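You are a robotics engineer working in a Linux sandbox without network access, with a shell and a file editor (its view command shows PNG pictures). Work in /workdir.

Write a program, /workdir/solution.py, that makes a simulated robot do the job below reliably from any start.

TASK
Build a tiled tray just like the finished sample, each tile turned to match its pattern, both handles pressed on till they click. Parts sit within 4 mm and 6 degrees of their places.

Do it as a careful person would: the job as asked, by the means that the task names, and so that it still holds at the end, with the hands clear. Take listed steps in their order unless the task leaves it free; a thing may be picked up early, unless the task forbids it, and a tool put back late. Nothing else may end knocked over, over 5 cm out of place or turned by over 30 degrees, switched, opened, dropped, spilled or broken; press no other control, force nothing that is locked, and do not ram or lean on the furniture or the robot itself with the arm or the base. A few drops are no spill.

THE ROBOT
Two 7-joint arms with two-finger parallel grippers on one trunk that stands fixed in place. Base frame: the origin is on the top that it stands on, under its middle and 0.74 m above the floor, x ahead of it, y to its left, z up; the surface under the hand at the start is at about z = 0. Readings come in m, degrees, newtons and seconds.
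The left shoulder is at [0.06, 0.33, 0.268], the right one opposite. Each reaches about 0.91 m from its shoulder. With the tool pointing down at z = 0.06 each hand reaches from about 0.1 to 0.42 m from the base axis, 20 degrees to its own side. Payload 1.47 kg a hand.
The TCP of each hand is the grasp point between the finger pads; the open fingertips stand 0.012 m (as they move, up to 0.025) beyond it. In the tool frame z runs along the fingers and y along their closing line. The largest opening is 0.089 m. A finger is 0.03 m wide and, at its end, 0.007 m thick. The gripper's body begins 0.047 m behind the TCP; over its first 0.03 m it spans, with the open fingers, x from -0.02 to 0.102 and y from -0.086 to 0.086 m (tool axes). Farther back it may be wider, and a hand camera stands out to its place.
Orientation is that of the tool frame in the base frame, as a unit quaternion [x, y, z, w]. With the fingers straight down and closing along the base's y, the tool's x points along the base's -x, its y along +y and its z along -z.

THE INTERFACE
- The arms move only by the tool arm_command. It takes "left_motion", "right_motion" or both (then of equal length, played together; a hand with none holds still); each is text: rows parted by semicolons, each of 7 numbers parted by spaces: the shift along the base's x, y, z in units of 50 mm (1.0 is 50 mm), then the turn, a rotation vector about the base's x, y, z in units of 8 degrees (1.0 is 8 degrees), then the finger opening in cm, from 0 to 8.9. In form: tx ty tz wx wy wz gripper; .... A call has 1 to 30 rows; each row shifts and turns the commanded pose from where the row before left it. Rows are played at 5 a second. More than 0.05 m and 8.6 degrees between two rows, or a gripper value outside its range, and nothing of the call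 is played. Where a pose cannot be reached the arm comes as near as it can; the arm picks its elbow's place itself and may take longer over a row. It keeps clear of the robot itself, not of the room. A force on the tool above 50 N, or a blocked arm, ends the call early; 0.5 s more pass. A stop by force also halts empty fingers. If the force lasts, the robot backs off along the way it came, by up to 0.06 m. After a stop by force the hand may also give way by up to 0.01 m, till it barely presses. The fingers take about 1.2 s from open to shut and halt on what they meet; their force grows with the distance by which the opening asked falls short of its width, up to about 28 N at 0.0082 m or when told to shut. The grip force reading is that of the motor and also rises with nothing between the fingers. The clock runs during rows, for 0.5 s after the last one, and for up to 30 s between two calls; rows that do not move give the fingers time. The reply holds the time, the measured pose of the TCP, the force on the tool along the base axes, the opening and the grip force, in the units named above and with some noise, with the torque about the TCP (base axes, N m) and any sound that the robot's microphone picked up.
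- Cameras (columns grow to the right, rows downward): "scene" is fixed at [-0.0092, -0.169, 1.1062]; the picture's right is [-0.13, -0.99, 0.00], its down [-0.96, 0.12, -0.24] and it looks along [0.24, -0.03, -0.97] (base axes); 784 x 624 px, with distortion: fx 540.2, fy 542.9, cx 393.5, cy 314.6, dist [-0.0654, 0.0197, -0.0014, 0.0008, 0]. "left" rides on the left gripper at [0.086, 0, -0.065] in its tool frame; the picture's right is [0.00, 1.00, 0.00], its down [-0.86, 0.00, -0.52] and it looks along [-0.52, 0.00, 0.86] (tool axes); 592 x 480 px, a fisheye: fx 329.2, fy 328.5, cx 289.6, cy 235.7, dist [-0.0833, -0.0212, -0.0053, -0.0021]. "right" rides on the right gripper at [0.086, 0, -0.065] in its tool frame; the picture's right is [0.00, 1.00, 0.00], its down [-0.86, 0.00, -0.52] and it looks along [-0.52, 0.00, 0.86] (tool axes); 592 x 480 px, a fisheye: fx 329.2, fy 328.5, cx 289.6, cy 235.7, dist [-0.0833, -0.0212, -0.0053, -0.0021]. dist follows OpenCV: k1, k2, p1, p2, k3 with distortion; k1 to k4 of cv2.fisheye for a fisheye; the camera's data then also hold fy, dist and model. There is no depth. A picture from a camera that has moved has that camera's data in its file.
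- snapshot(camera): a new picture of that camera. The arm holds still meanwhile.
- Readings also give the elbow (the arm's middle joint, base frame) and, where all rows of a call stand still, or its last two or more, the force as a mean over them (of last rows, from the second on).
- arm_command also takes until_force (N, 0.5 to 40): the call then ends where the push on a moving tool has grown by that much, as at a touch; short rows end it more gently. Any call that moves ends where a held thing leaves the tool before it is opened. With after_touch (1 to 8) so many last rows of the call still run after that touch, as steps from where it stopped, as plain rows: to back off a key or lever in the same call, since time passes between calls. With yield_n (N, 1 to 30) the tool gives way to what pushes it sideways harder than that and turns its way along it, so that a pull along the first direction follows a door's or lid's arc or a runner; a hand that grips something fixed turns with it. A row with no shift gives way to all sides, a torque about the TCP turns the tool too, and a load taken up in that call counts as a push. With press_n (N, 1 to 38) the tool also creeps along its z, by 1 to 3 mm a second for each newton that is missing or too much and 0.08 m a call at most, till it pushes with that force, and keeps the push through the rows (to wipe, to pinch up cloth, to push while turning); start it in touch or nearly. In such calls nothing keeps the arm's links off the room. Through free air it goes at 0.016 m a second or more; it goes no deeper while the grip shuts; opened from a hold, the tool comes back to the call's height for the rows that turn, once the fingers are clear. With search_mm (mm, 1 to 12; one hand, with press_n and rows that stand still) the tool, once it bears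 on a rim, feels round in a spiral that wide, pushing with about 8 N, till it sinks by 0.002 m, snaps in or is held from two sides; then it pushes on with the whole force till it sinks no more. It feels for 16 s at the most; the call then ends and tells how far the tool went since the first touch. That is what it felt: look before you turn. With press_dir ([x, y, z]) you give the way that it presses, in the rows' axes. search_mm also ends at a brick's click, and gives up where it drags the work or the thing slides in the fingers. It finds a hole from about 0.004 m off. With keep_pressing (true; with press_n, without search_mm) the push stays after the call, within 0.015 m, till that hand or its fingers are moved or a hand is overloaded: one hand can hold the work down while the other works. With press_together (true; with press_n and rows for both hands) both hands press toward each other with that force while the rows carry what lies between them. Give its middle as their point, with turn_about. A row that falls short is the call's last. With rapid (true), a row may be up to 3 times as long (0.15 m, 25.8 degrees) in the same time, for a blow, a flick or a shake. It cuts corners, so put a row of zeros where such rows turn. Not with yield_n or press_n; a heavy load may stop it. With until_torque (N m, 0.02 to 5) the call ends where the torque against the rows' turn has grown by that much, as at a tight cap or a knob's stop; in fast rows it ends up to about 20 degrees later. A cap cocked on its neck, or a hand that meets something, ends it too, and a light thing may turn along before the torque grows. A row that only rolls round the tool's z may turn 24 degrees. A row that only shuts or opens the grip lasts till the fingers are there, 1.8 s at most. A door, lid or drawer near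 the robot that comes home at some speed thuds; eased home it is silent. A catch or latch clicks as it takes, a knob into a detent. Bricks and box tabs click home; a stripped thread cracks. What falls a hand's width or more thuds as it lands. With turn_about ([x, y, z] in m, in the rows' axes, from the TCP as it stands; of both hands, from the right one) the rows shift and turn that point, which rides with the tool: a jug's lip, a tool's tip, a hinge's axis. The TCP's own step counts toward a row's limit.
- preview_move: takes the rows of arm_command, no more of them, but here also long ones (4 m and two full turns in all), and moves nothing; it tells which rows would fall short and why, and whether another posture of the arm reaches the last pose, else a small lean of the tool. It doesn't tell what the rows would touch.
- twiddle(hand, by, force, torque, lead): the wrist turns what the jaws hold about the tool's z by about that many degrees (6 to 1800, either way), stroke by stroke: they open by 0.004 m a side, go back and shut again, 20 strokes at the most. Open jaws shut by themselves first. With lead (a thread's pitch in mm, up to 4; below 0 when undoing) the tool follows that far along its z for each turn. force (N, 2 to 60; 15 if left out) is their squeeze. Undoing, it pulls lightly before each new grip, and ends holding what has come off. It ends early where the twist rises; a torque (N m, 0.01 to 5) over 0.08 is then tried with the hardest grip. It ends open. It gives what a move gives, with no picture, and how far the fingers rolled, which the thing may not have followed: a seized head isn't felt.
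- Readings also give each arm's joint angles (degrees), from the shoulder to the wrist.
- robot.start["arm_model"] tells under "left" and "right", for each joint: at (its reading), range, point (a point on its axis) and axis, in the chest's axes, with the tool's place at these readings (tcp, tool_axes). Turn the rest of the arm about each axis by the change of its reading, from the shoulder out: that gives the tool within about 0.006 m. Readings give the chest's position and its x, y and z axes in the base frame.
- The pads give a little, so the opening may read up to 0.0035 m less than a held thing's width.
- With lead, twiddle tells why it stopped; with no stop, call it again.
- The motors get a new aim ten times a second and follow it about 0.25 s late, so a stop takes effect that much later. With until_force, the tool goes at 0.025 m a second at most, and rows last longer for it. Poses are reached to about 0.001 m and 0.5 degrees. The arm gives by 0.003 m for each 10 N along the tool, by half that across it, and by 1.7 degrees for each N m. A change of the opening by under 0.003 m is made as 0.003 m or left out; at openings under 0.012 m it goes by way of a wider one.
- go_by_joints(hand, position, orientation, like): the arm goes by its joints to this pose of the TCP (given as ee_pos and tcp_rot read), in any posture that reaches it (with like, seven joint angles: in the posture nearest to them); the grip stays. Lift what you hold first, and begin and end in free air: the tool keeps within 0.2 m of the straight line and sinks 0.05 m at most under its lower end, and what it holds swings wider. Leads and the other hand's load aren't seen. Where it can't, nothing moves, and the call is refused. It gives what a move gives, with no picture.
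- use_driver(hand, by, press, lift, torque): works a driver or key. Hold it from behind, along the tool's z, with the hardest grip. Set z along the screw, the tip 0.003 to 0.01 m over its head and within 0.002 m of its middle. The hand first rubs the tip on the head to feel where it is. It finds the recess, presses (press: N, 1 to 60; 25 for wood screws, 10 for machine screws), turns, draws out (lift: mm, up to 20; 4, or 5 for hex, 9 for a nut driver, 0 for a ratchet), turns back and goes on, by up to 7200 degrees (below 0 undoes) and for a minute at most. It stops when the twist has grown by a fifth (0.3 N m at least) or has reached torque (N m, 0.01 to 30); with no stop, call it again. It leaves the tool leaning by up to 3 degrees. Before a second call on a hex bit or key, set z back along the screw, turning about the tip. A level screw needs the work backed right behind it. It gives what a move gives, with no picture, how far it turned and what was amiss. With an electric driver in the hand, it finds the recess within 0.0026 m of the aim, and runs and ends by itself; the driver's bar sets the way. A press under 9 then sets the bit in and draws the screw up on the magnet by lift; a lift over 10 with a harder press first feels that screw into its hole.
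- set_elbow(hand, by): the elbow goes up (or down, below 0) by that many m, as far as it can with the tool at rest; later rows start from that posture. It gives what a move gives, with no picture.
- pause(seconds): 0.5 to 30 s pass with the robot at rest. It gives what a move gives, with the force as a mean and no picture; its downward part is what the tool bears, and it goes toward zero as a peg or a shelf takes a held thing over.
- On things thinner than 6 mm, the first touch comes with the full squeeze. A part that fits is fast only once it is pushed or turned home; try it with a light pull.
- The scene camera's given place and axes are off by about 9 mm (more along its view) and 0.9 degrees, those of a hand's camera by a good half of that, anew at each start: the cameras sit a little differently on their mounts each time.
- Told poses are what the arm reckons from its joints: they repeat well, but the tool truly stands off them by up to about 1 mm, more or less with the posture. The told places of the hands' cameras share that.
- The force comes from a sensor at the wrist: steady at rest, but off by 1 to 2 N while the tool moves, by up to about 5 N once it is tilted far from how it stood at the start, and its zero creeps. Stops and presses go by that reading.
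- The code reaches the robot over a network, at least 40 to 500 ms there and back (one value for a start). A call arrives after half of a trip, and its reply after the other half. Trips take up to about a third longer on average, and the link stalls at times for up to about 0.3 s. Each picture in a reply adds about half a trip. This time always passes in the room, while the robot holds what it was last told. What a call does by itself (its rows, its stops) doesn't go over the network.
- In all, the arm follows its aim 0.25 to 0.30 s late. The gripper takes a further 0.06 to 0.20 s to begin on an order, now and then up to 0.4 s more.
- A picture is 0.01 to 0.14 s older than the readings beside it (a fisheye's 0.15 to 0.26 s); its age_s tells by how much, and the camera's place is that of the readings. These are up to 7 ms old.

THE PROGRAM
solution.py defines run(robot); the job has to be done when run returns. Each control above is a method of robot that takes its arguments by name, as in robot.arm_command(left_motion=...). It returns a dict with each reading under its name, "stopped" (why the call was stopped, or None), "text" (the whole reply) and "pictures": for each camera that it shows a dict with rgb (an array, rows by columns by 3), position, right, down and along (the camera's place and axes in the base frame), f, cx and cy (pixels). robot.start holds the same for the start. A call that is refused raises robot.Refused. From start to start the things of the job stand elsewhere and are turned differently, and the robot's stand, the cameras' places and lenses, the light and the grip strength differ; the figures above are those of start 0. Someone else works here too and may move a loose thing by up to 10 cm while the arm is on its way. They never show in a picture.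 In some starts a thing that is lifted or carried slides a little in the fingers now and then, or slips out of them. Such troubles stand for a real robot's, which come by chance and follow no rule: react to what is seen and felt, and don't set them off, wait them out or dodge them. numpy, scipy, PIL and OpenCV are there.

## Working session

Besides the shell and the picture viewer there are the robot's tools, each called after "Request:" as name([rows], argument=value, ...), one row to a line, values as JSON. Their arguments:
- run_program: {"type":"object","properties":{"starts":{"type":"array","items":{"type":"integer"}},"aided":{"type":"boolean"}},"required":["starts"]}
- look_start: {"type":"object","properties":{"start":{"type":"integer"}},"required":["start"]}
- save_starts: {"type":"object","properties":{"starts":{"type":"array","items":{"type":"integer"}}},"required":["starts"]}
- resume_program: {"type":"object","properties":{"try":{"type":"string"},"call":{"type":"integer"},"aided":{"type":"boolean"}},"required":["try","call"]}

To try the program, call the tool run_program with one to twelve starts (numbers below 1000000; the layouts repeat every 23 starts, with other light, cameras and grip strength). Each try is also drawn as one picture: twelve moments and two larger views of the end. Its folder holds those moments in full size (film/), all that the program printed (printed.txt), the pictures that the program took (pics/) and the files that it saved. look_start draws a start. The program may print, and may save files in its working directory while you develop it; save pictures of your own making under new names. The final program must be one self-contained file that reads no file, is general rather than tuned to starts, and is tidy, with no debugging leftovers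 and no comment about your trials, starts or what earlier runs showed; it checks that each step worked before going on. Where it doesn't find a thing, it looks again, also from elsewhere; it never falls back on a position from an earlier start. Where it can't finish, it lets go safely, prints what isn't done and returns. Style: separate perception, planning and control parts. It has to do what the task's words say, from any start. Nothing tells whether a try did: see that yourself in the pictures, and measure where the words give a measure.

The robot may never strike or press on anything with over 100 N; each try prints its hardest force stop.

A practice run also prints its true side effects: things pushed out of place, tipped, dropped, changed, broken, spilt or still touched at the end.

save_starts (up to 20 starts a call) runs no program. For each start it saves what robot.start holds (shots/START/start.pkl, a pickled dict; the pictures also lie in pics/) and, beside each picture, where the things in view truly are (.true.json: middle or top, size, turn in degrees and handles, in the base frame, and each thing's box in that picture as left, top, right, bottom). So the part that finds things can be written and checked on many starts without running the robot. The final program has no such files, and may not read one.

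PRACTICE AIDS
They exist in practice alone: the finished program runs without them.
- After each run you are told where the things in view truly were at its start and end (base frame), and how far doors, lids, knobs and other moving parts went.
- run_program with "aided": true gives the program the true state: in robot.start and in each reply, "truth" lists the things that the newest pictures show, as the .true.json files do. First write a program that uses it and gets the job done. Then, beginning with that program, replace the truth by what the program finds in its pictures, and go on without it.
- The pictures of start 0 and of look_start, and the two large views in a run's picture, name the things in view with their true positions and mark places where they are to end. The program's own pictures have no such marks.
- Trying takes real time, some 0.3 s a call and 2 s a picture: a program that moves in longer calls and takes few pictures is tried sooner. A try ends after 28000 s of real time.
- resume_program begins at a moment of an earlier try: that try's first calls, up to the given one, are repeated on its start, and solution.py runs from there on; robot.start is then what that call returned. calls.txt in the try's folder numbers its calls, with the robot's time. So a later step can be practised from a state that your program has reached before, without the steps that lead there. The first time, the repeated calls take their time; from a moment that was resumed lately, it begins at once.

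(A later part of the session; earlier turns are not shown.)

View /workdir/view/a.png

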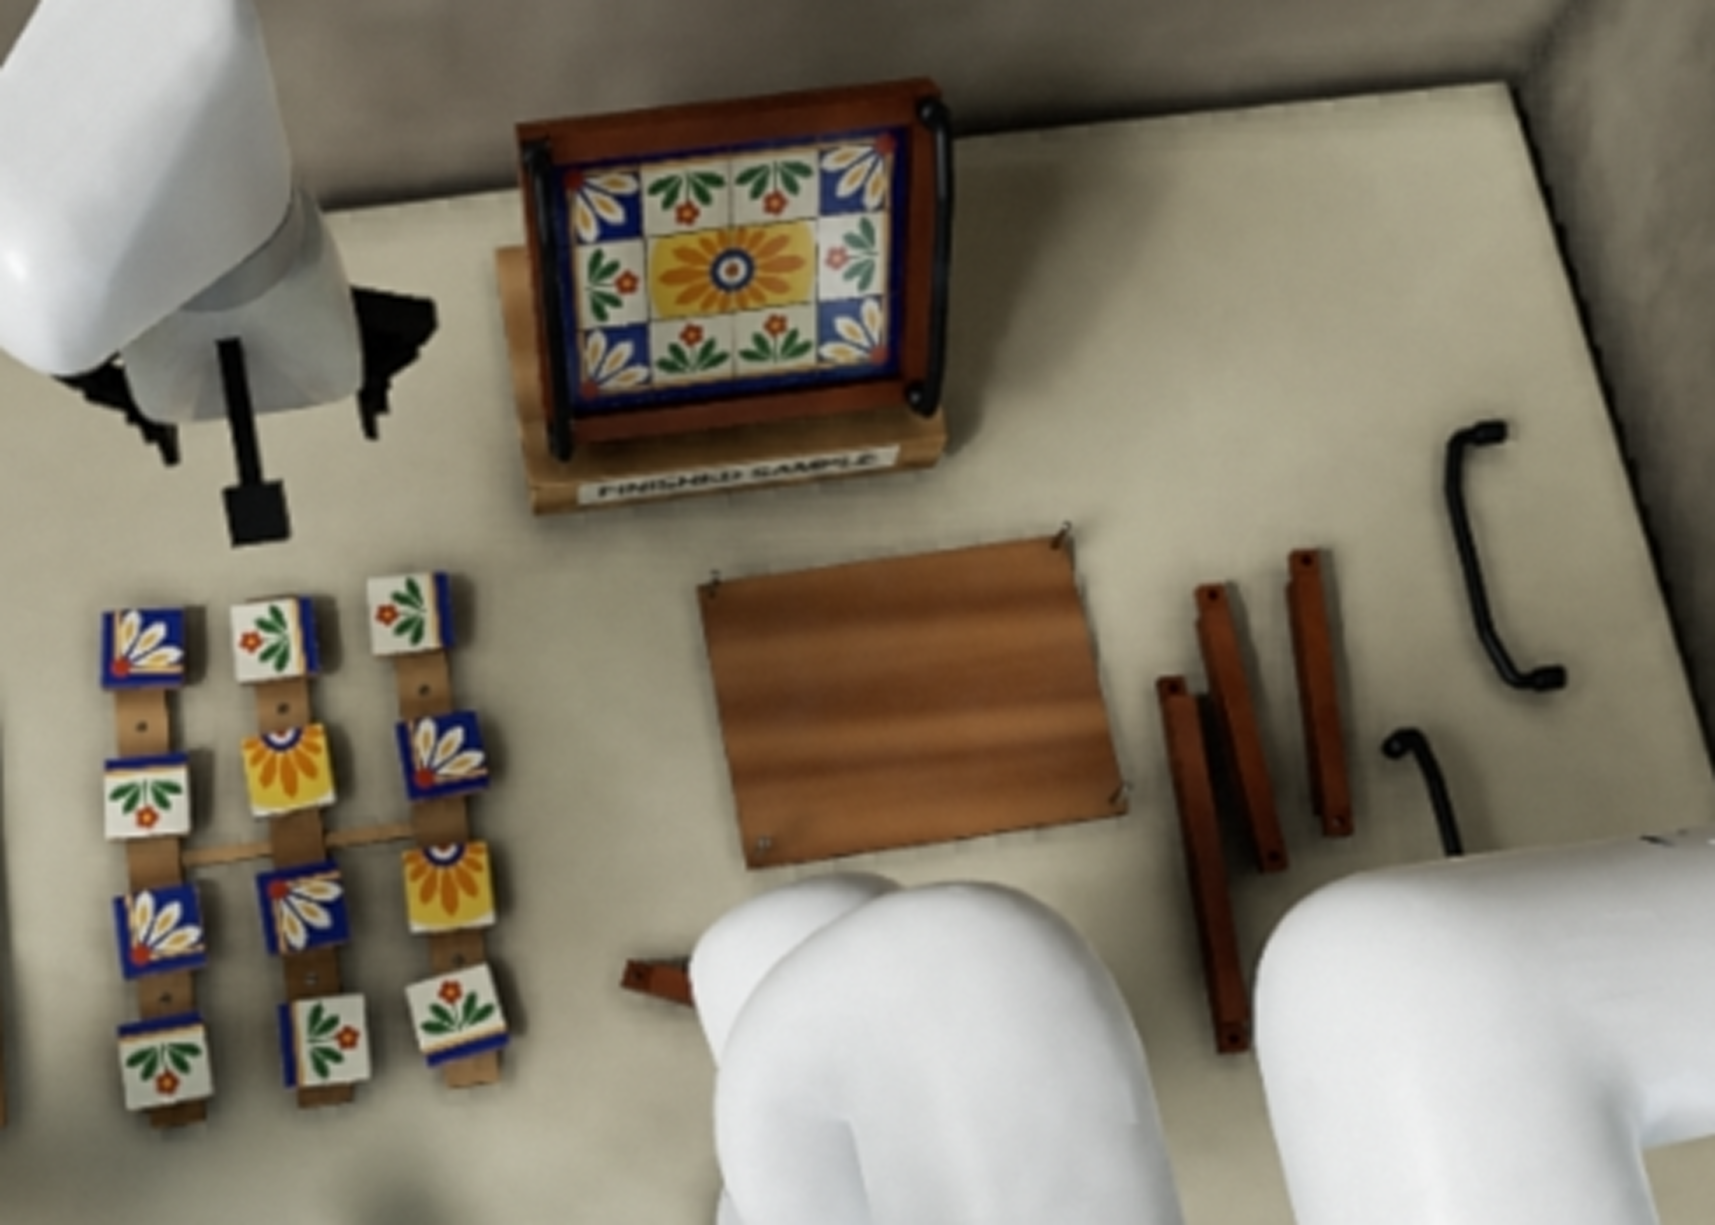

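View /workdir/view/m0.jpg

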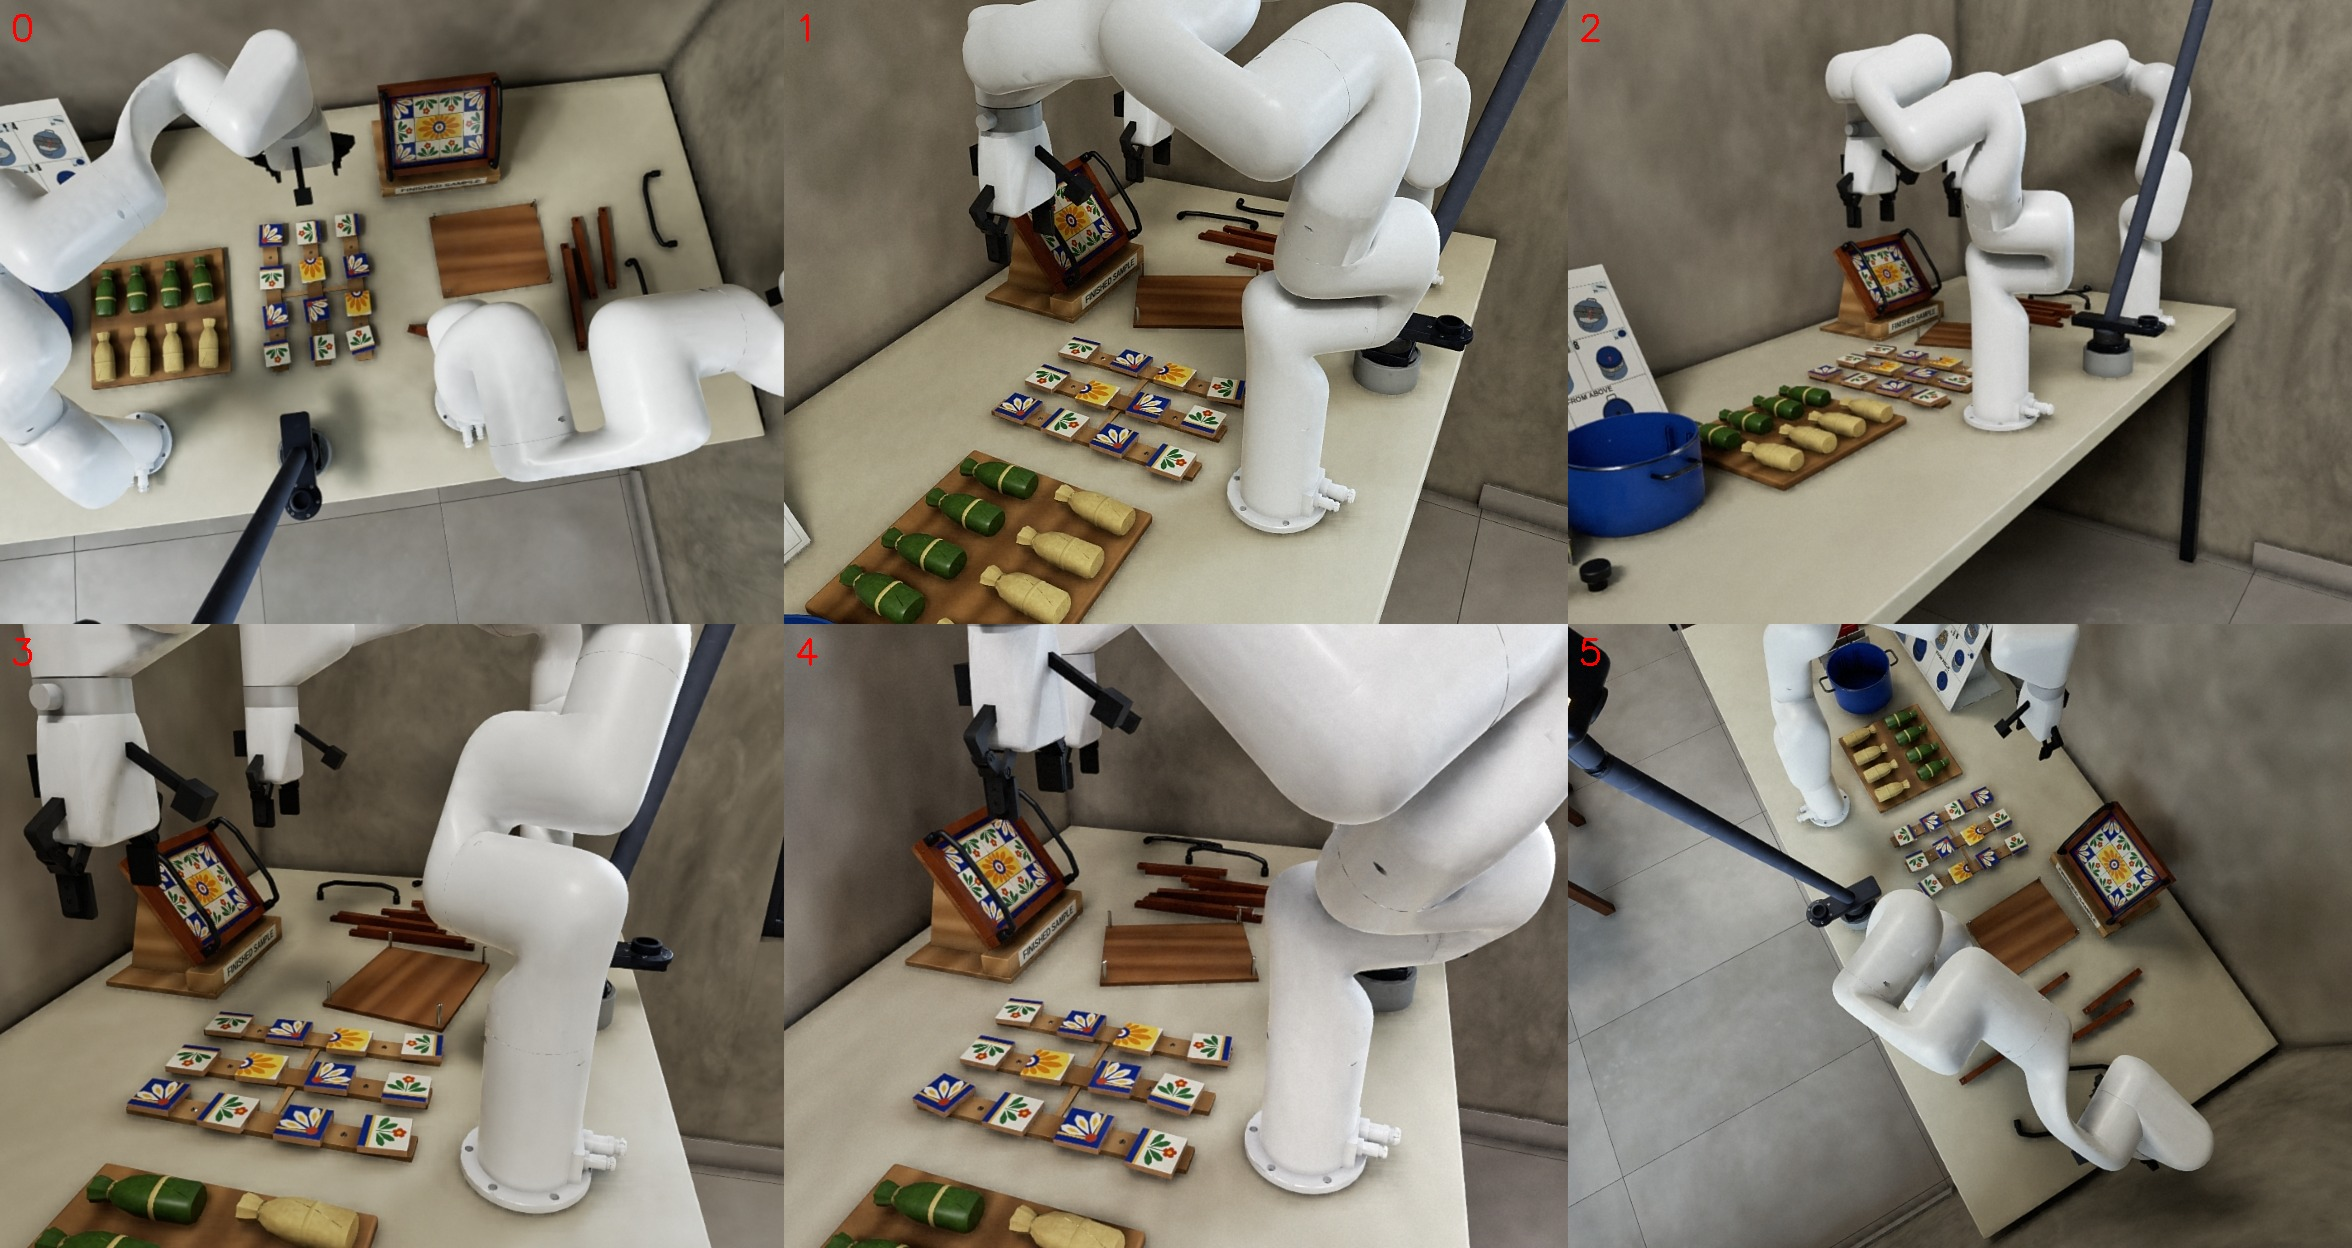

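```bash
cd /workdir; cat > lay.py <<'E'
import pickle, json, numpy as np
for s in range(23):
    d=pickle.load(open(f'shots/{s}/start.pkl','rb'))
    th={}
    for c in ['scene','left','right']:
        for t in json.load(open(f'shots/{s}/pics/000_{c}.true.json'))['things']:
            th[(t['name'],tuple(t['centre']))]=t
    print('==',s,'L',d['left_ee_pos'],d['left_tcp_rot'],'R',d['right_ee_pos'],d['right_tcp_rot'],'sh',d['arm_model']['left']['point'][0],d['arm_model']['right']['point'][0],d['chest position'], 'cam',d['pictures']['scene']['position'])
    tiles=[t for k,t in th.items() if 'tile' in k[0]]
    c=np.array([t['centre'] for t in tiles])
    print('   tiles',len(tiles),c.min(0),c.max(0))
    for k,t in th.items():
        if 'tile' not in k[0]: print('   ',t['name'],t['centre'],t['size'],t['yaw'],t['tilt'],{a:b for a,b in t.items() if a not in('name','centre','size','yaw','tilt','box','foot_top_z')})
E
python3 lay.py
```

```text
== 0 L [0.4542, -0.0887, 0.2855] [0.0, 1.0, 0.0, 0.0] R [0.0687, -0.7302, 0.3103] [0.0, 1.0, 0.0, 0.0] sh [0.06, 0.33, 0.0] [0.06, -0.33, 0.0] [-0.0001, 0.0002, 0.2682] cam [-0.0092 -0.169   1.1062]
   tiles 12 [ 0.203 -0.145  0.013] [0.461 0.037 0.013]
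    tray bottom [0.368, -0.434, 0.02] [0.235, 0.185, 0.039] 91.0 0 {}
    long rail [0.174, -0.343, 0.01] [0.235, 0.016, 0.02] -114.0 0 {}
    short rail [0.32, -0.63, 0.01] [0.185, 0.016, 0.02] 0.0 0 {}
    long rail [0.242, -0.591, 0.01] [0.235, 0.016, 0.02] -3.0 0 {}
== 1 L [0.4329, 0.3088, 0.2696] [0.0, 1.0, 0.0, 0.0] R [0.4552, -0.0822, 0.2427] [-0.001, 1.0, 0.0, 0.0] sh [0.06, 0.33, 0.0] [0.06, -0.33, 0.0] [0.0, -0.0001, 0.2682] cam [-0.1523  1.0554  0.694 ]
   tiles 12 [0.201 0.157 0.013] [0.455 0.34  0.013]
    tray bottom [0.355, -0.088, 0.02] [0.235, 0.185, 0.039] -154.0 0 {}
    long rail [0.357, -0.344, 0.01] [0.235, 0.016, 0.02] -1.0 0 {}
    short rail [0.217, -0.427, 0.01] [0.185, 0.016, 0.02] 1.0 0 {}
    long rail [0.261, -0.266, 0.01] [0.235, 0.016, 0.02] 0.0 0 {}
== 2 L [0.3716, 0.2759, 0.316] [0.0, 1.0, 0.0, -0.002] R [0.3839, -0.0781, 0.2926] [0.001, 1.0, 0.0, 0.0] sh [0.06, 0.33, 0.0] [0.06, -0.33, 0.0] [0.0, -0.0, 0.268] cam [-0.5598  1.4173  0.5153]
   tiles 12 [0.197 0.16  0.013] [0.464 0.342 0.013]
    tray bottom [0.355, -0.062, 0.02] [0.235, 0.185, 0.039] -162.0 0 {}
    long rail [0.334, -0.242, 0.01] [0.235, 0.016, 0.02] -2.0 0 {}
    short rail [0.317, -0.328, 0.01] [0.185, 0.016, 0.02] -2.0 0 {}
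    long rail [0.365, -0.288, 0.01] [0.235, 0.016, 0.02] 1.0 0 {}
== 3 L [0.4477, 0.3579, 0.262] [0.001, 1.0, -0.002, 0.0] R [0.4599, -0.0517, 0.2564] [0.001, 1.0, 0.0, 0.0] sh [0.06, 0.33, 0.0] [0.06, -0.33, 0.0] [0.0, 0.0001, 0.268] cam [0.077  0.8274 0.4312]
   tiles 12 [0.194 0.156 0.013] [0.459 0.335 0.013]
    tray bottom [0.248, -0.037, 0.02] [0.235, 0.185, 0.039] -101.0 0 {}
    long rail [0.286, -0.215, 0.01] [0.235, 0.016, 0.02] -5.0 0 {}
    short rail [0.275, -0.326, 0.01] [0.185, 0.016, 0.02] 1.0 0 {}
    long rail [0.345, -0.276, 0.01] [0.235, 0.016, 0.02] -8.0 0 {}
== 4 L [0.3615, 0.2887, 0.3415] [0.0, 1.0, 0.0, 0.0] R [0.4966, -0.0972, 0.2605] [0.001, 1.0, 0.0, 0.0] sh [0.06, 0.33, 0.0] [0.06, -0.33, 0.0] [0.0001, 0.0, 0.2679] cam [0.0317 0.8538 0.5064]
   tiles 12 [0.194 0.207 0.013] [0.461 0.392 0.013]
    tray bottom [0.311, -0.029, 0.02] [0.235, 0.185, 0.039] -160.0 0 {}
    long rail [0.32, -0.18, 0.01] [0.235, 0.016, 0.02] 0.0 0 {}
    short rail [0.291, -0.292, 0.01] [0.185, 0.016, 0.02] -3.0 0 {}
    long rail [0.309, -0.234, 0.01] [0.235, 0.016, 0.02] 7.0 0 {}
== 5 L [0.5375, 0.0638, 0.2752] [0.0, 1.0, 0.0, 0.0] R [0.2341, -0.6909, 0.2658] [0.0, 1.0, 0.0, 0.0] sh [0.06, 0.33, 0.0] [0.06, -0.33, 0.0] [-0.0, 0.0001, 0.268] cam [ 0.0331 -0.4821  1.1103]
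   tiles 12 [ 0.198 -0.039  0.013] [0.463 0.135 0.013]
    tray bottom [0.352, -0.254, 0.02] [0.235, 0.185, 0.039] 4.0 0 {}
    long rail [0.271, -0.423, 0.01] [0.235, 0.016, 0.02] 5.0 0 {}
    short rail [0.46, -0.505, 0.01] [0.185, 0.016, 0.02] -174.0 0 {}
    long rail [0.139, -0.502, 0.01] [0.235, 0.016, 0.02] 3.0 0 {}
== 6 L [0.4623, -0.023, 0.3199] [0.0, 1.0, 0.0, 0.002] R [0.0686, -0.7305, 0.2852] [-0.001, 1.0, 0.0, 0.0] sh [0.06, 0.33, 0.0] [0.06, -0.33, 0.0] [0.0, 0.0001, 0.2679] cam [ 0.0338 -0.1662  1.1376]
   tiles 12 [ 0.2   -0.141  0.013] [0.464 0.035 0.013]
    tray bottom [0.265, -0.338, 0.02] [0.235, 0.185, 0.039] -78.0 0 {}
    long rail [0.255, -0.537, 0.01] [0.235, 0.016, 0.02] 0.0 0 {}
    short rail [0.303, -0.643, 0.01] [0.185, 0.016, 0.02] 0.0 0 {}
    long rail [0.313, -0.578, 0.01] [0.235, 0.016, 0.02] -2.0 0 {}
== 7 L [0.3346, 0.3201, 0.3447] [0.0, 1.0, 0.0, -0.001] R [0.4623, -0.0189, 0.3242] [0.001, 1.0, 0.0, 0.0] sh [0.06, 0.33, 0.0] [0.06, -0.33, 0.0] [-0.0002, 0.0001, 0.2681] cam [-0.5141  1.536   0.5257]
   tiles 12 [0.195 0.261 0.013] [0.455 0.437 0.013]
    tray bottom [0.278, 0.057, 0.02] [0.235, 0.185, 0.039] -142.0 0 {}
    long rail [0.32, -0.121, 0.01] [0.235, 0.016, 0.02] -5.0 0 {}
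    short rail [0.217, -0.229, 0.01] [0.185, 0.016, 0.02] 168.0 0 {}
    long rail [0.274, -0.173, 0.01] [0.235, 0.016, 0.02] -179.0 0 {}
== 8 L [0.4849, 0.3299, 0.2516] [0.0, 1.0, -0.001, -0.001] R [0.4519, -0.1003, 0.236] [0.001, 1.0, 0.001, 0.0] sh [0.06, 0.33, 0.0] [0.06, -0.33, 0.0] [0.0, -0.0001, 0.268] cam [-0.398   1.4554  0.5619]
   tiles 12 [0.197 0.161 0.013] [0.458 0.341 0.013]
    tray bottom [0.325, -0.055, 0.02] [0.235, 0.185, 0.039] 166.0 0 {}
    long rail [0.128, -0.217, 0.01] [0.235, 0.016, 0.02] -10.0 0 {}
    short rail [0.372, -0.212, 0.01] [0.185, 0.016, 0.02] -4.0 0 {}
    long rail [0.437, -0.267, 0.01] [0.235, 0.016, 0.02] 5.0 0 {}
== 9 L [0.3559, 0.1635, 0.3263] [0.0, 1.0, 0.0, 0.0] R [0.433, -0.1633, 0.2991] [0.001, 1.0, 0.0, 0.0] sh [0.06, 0.33, 0.0] [0.06, -0.33, 0.0] [-0.0001, -0.0, 0.268] cam [0.0144 0.7739 0.568 ]
   tiles 12 [0.198 0.16  0.013] [0.461 0.337 0.013]
    tray bottom [0.32, -0.028, 0.02] [0.235, 0.185, 0.039] -108.0 0 {}
    long rail [0.327, -0.211, 0.01] [0.235, 0.016, 0.02] -3.0 0 {}
    short rail [0.51, -0.324, 0.01] [0.185, 0.016, 0.02] -171.0 0 {}
    long rail [0.363, -0.266, 0.01] [0.235, 0.016, 0.02] 177.0 0 {}
== 10 L [0.4628, -0.0169, 0.2356] [0.0, 1.0, 0.0, 0.001] R [0.0681, -0.7304, 0.3404] [0.0, 1.0, 0.0, 0.0] sh [0.06, 0.33, 0.0] [0.06, -0.33, 0.0] [0.0001, 0.0, 0.2678] cam [-0.9845  0.689   0.502 ]
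   tiles 12 [ 0.2   -0.241  0.013] [ 0.459 -0.064  0.013]
    tray bottom [0.37, -0.492, 0.02] [0.235, 0.185, 0.039] -137.0 0 {}
    long rail [0.122, -0.568, 0.01] [0.235, 0.016, 0.02] -79.0 0 {}
    short rail [0.29, -0.723, 0.01] [0.185, 0.016, 0.02] 177.0 0 {}
    long rail [0.344, -0.673, 0.01] [0.235, 0.016, 0.02] -3.0 0 {}
== 11 L [0.3588, 0.5303, 0.3454] [0.001, 1.0, -0.001, 0.0] R [0.4618, 0.0301, 0.2517] [0.001, 1.0, 0.0, 0.0] sh [0.06, 0.33, 0.0] [0.06, -0.33, 0.0] [0.0003, -0.0001, 0.2681] cam [0.0055 0.9104 0.5475]
   tiles 12 [0.193 0.261 0.013] [0.463 0.44  0.013]
    tray bottom [0.376, 0.045, 0.02] [0.235, 0.185, 0.039] -17.0 0 {}
    long rail [0.328, -0.117, 0.01] [0.235, 0.016, 0.02] 2.0 0 {}
    short rail [0.363, -0.247, 0.01] [0.185, 0.016, 0.02] 3.0 0 {}
    long rail [0.349, -0.182, 0.01] [0.235, 0.016, 0.02] 0.0 0 {}
== 12 L [0.4625, 0.2977, 0.2402] [0.0, 1.0, 0.0, 0.0] R [0.3757, -0.1119, 0.3142] [0.001, 1.0, 0.0, 0.0] sh [0.06, 0.33, 0.0] [0.06, -0.33, 0.0] [-0.0, 0.0, 0.2679] cam [0.0768 0.8216 0.4605]
   tiles 12 [0.199 0.159 0.013] [0.457 0.341 0.013]
    tray bottom [0.297, -0.049, 0.02] [0.235, 0.185, 0.039] -141.0 0 {}
    long rail [0.318, -0.224, 0.01] [0.235, 0.016, 0.02] 0.0 0 {}
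    short rail [0.303, -0.36, 0.01] [0.185, 0.016, 0.02] 2.0 0 {}
    long rail [0.326, -0.288, 0.01] [0.235, 0.016, 0.02] -177.0 0 {}
== 13 L [0.4626, 0.0038, 0.3016] [0.001, 1.0, 0.0, 0.0] R [0.4608, -0.3719, 0.2512] [-0.002, 1.0, 0.0, 0.001] sh [0.06, 0.33, 0.0] [0.06, -0.33, 0.0] [-0.0002, 0.0001, 0.268] cam [-0.1579  0.3312  0.8242]
   tiles 12 [ 0.199 -0.039  0.013] [0.455 0.139 0.013]
    tray bottom [0.297, -0.243, 0.02] [0.235, 0.185, 0.039] 157.0 0 {}
    long rail [0.172, -0.436, 0.01] [0.235, 0.016, 0.02] -166.0 0 {}
    short rail [0.3, -0.509, 0.01] [0.185, 0.016, 0.02] 175.0 0 {}
    long rail [0.296, -0.67, 0.01] [0.235, 0.016, 0.02] -179.0 0 {}
== 14 L [0.5555, 0.0068, 0.24] [0.0, 1.0, 0.0, 0.0] R [0.4581, -0.3762, 0.2591] [0.003, 1.0, 0.001, 0.001] sh [0.06, 0.33, 0.0] [0.06, -0.33, 0.0] [0.0, 0.0002, 0.268] cam [-0.409   0.4011  0.3189]
   tiles 12 [ 0.2   -0.043  0.013] [0.457 0.135 0.013]
    tray bottom [0.321, -0.205, 0.02] [0.235, 0.185, 0.039] -7.0 0 {}
    long rail [0.294, -0.348, 0.01] [0.235, 0.016, 0.02] 6.0 0 {}
    short rail [0.17, -0.51, 0.01] [0.185, 0.016, 0.02] -152.0 0 {}
    long rail [0.271, -0.412, 0.01] [0.235, 0.016, 0.02] 7.0 0 {}
== 15 L [0.3864, 0.2551, 0.312] [0.0, 1.0, 0.0, 0.0] R [0.4435, -0.1311, 0.2422] [0.0, 1.0, 0.0, 0.0] sh [0.06, 0.33, 0.0] [0.06, -0.33, 0.0] [-0.0001, -0.0001, 0.2681] cam [-0.1397  0.0555  1.0991]
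   tiles 12 [0.193 0.156 0.013] [0.461 0.338 0.013]
    tray bottom [0.276, -0.031, 0.02] [0.235, 0.185, 0.039] 150.0 0 {}
    long rail [0.31, -0.219, 0.01] [0.235, 0.016, 0.02] -5.0 0 {}
    short rail [0.372, -0.331, 0.01] [0.185, 0.016, 0.02] -1.0 0 {}
    long rail [0.323, -0.271, 0.01] [0.235, 0.016, 0.02] -3.0 0 {}
== 16 L [0.394, 0.243, 0.2897] [-0.001, 1.0, 0.001, 0.001] R [0.3854, -0.0692, 0.285] [-0.001, 1.0, -0.001, 0.0] sh [0.06, 0.33, 0.0] [0.06, -0.33, 0.0] [-0.0, -0.0002, 0.268] cam [-0.43    1.4414  0.5104]
   tiles 12 [0.196 0.161 0.013] [0.46  0.335 0.013]
    tray bottom [0.328, -0.015, 0.02] [0.235, 0.185, 0.039] -7.0 0 {}
    long rail [0.21, -0.194, 0.01] [0.235, 0.016, 0.02] -22.0 0 {}
    short rail [0.332, -0.332, 0.01] [0.185, 0.016, 0.02] -6.0 0 {}
    long rail [0.46, -0.23, 0.01] [0.235, 0.016, 0.02] 156.0 0 {}
== 17 L [0.3899, -0.035, 0.3255] [0.0, 1.0, 0.0, 0.0] R [0.4613, -0.4276, 0.2589] [0.001, 1.0, 0.0, -0.001] sh [0.06, 0.33, 0.0] [0.06, -0.33, 0.0] [-0.0, -0.0, 0.268] cam [-0.219  -0.0317  1.4111]
   tiles 12 [ 0.2   -0.039  0.013] [0.459 0.135 0.013]
    tray bottom [0.31, -0.201, 0.02] [0.235, 0.185, 0.039] 172.0 0 {}
    long rail [0.379, -0.356, 0.01] [0.235, 0.016, 0.02] -4.0 0 {}
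    short rail [0.265, -0.551, 0.01] [0.185, 0.016, 0.02] -19.0 0 {}
    long rail [0.21, -0.442, 0.01] [0.235, 0.016, 0.02] -23.0 0 {}
== 18 L [0.4573, -0.0711, 0.2552] [0.0, 1.0, 0.0, 0.0] R [0.0679, -0.7308, 0.32] [0.001, 1.0, -0.001, 0.0] sh [0.06, 0.33, 0.0] [0.06, -0.33, 0.0] [-0.0, 0.0002, 0.2681] cam [ 0.0076 -0.3016  1.1152]
   tiles 12 [ 0.198 -0.139  0.013] [0.463 0.035 0.013]
    tray bottom [0.272, -0.29, 0.02] [0.235, 0.185, 0.039] -178.0 0 {}
    long rail [0.398, -0.443, 0.01] [0.235, 0.016, 0.02] 4.0 0 {}
    short rail [0.282, -0.625, 0.01] [0.185, 0.016, 0.02] -1.0 0 {}
    long rail [0.213, -0.538, 0.01] [0.235, 0.016, 0.02] -22.0 0 {}
== 19 L [0.3964, 0.2405, 0.276] [-0.001, 1.0, 0.0, 0.002] R [0.3841, -0.0753, 0.3422] [0.0, 1.0, 0.0, 0.0] sh [0.06, 0.33, 0.0] [0.06, -0.33, 0.0] [-0.0001, -0.0, 0.268] cam [-0.101   0.3231  1.4084]
   tiles 12 [0.2   0.157 0.013] [0.464 0.338 0.013]
    tray bottom [0.295, -0.083, 0.02] [0.235, 0.185, 0.039] 79.0 0 {}
    long rail [0.113, 0.013, 0.01] [0.235, 0.016, 0.02] 86.0 0 {}
    short rail [0.23, -0.282, 0.01] [0.185, 0.016, 0.02] 0.0 0 {}
    long rail [0.484, -0.168, 0.01] [0.235, 0.016, 0.02] 99.0 0 {}
== 20 L [0.4576, -0.071, 0.2581] [0.0, 1.0, 0.0, 0.0] R [0.374, -0.495, 0.3147] [0.0, 1.0, 0.0, 0.0] sh [0.06, 0.33, 0.0] [0.06, -0.33, 0.0] [-0.0001, 0.0001, 0.2679] cam [-0.306   0.2596  0.4512]
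   tiles 12 [ 0.2   -0.239  0.013] [ 0.455 -0.065  0.013]
    tray bottom [0.416, -0.407, 0.02] [0.235, 0.185, 0.039] -84.0 0 {}
    long rail [0.404, -0.628, 0.01] [0.235, 0.016, 0.02] -177.0 0 {}
    short rail [0.11, -0.482, 0.01] [0.185, 0.016, 0.02] 115.0 0 {}
    long rail [0.234, -0.51, 0.01] [0.235, 0.016, 0.02] -103.0 0 {}
== 21 L [0.4049, 0.497, 0.2692] [0.0, 1.0, 0.0, 0.001] R [0.3871, 0.0588, 0.2916] [0.001, 1.0, 0.0, 0.0] sh [0.06, 0.33, 0.0] [0.06, -0.33, 0.0] [0.0003, -0.0001, 0.2679] cam [-0.7877  1.8267  1.0445]
   tiles 12 [0.2   0.261 0.013] [0.455 0.435 0.013]
    tray bottom [0.251, 0.079, 0.02] [0.235, 0.185, 0.039] 31.0 0 {}
    long rail [0.235, -0.119, 0.01] [0.235, 0.016, 0.02] -2.0 0 {}
    short rail [0.446, -0.176, 0.01] [0.185, 0.016, 0.02] -4.0 0 {}
    long rail [0.485, -0.438, 0.01] [0.235, 0.016, 0.02] -178.0 0 {}
== 22 L [0.462, -0.0229, 0.2638] [0.0, 1.0, 0.0, 0.0] R [0.0678, -0.7305, 0.2344] [0.0, 1.0, 0.0, 0.0] sh [0.06, 0.33, 0.0] [0.06, -0.33, 0.0] [0.0, 0.0, 0.2679] cam [-0.3808  0.4546  1.0149]
   tiles 12 [ 0.195 -0.141  0.013] [0.461 0.036 0.013]
    tray bottom [0.31, -0.342, 0.02] [0.235, 0.185, 0.039] -92.0 0 {}
    long rail [0.397, -0.52, 0.01] [0.235, 0.016, 0.02] 174.0 0 {}
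    short rail [0.293, -0.585, 0.01] [0.185, 0.016, 0.02] 2.0 0 {}
    long rail [0.125, -0.509, 0.01] [0.235, 0.016, 0.02] -69.0 0 {}
```

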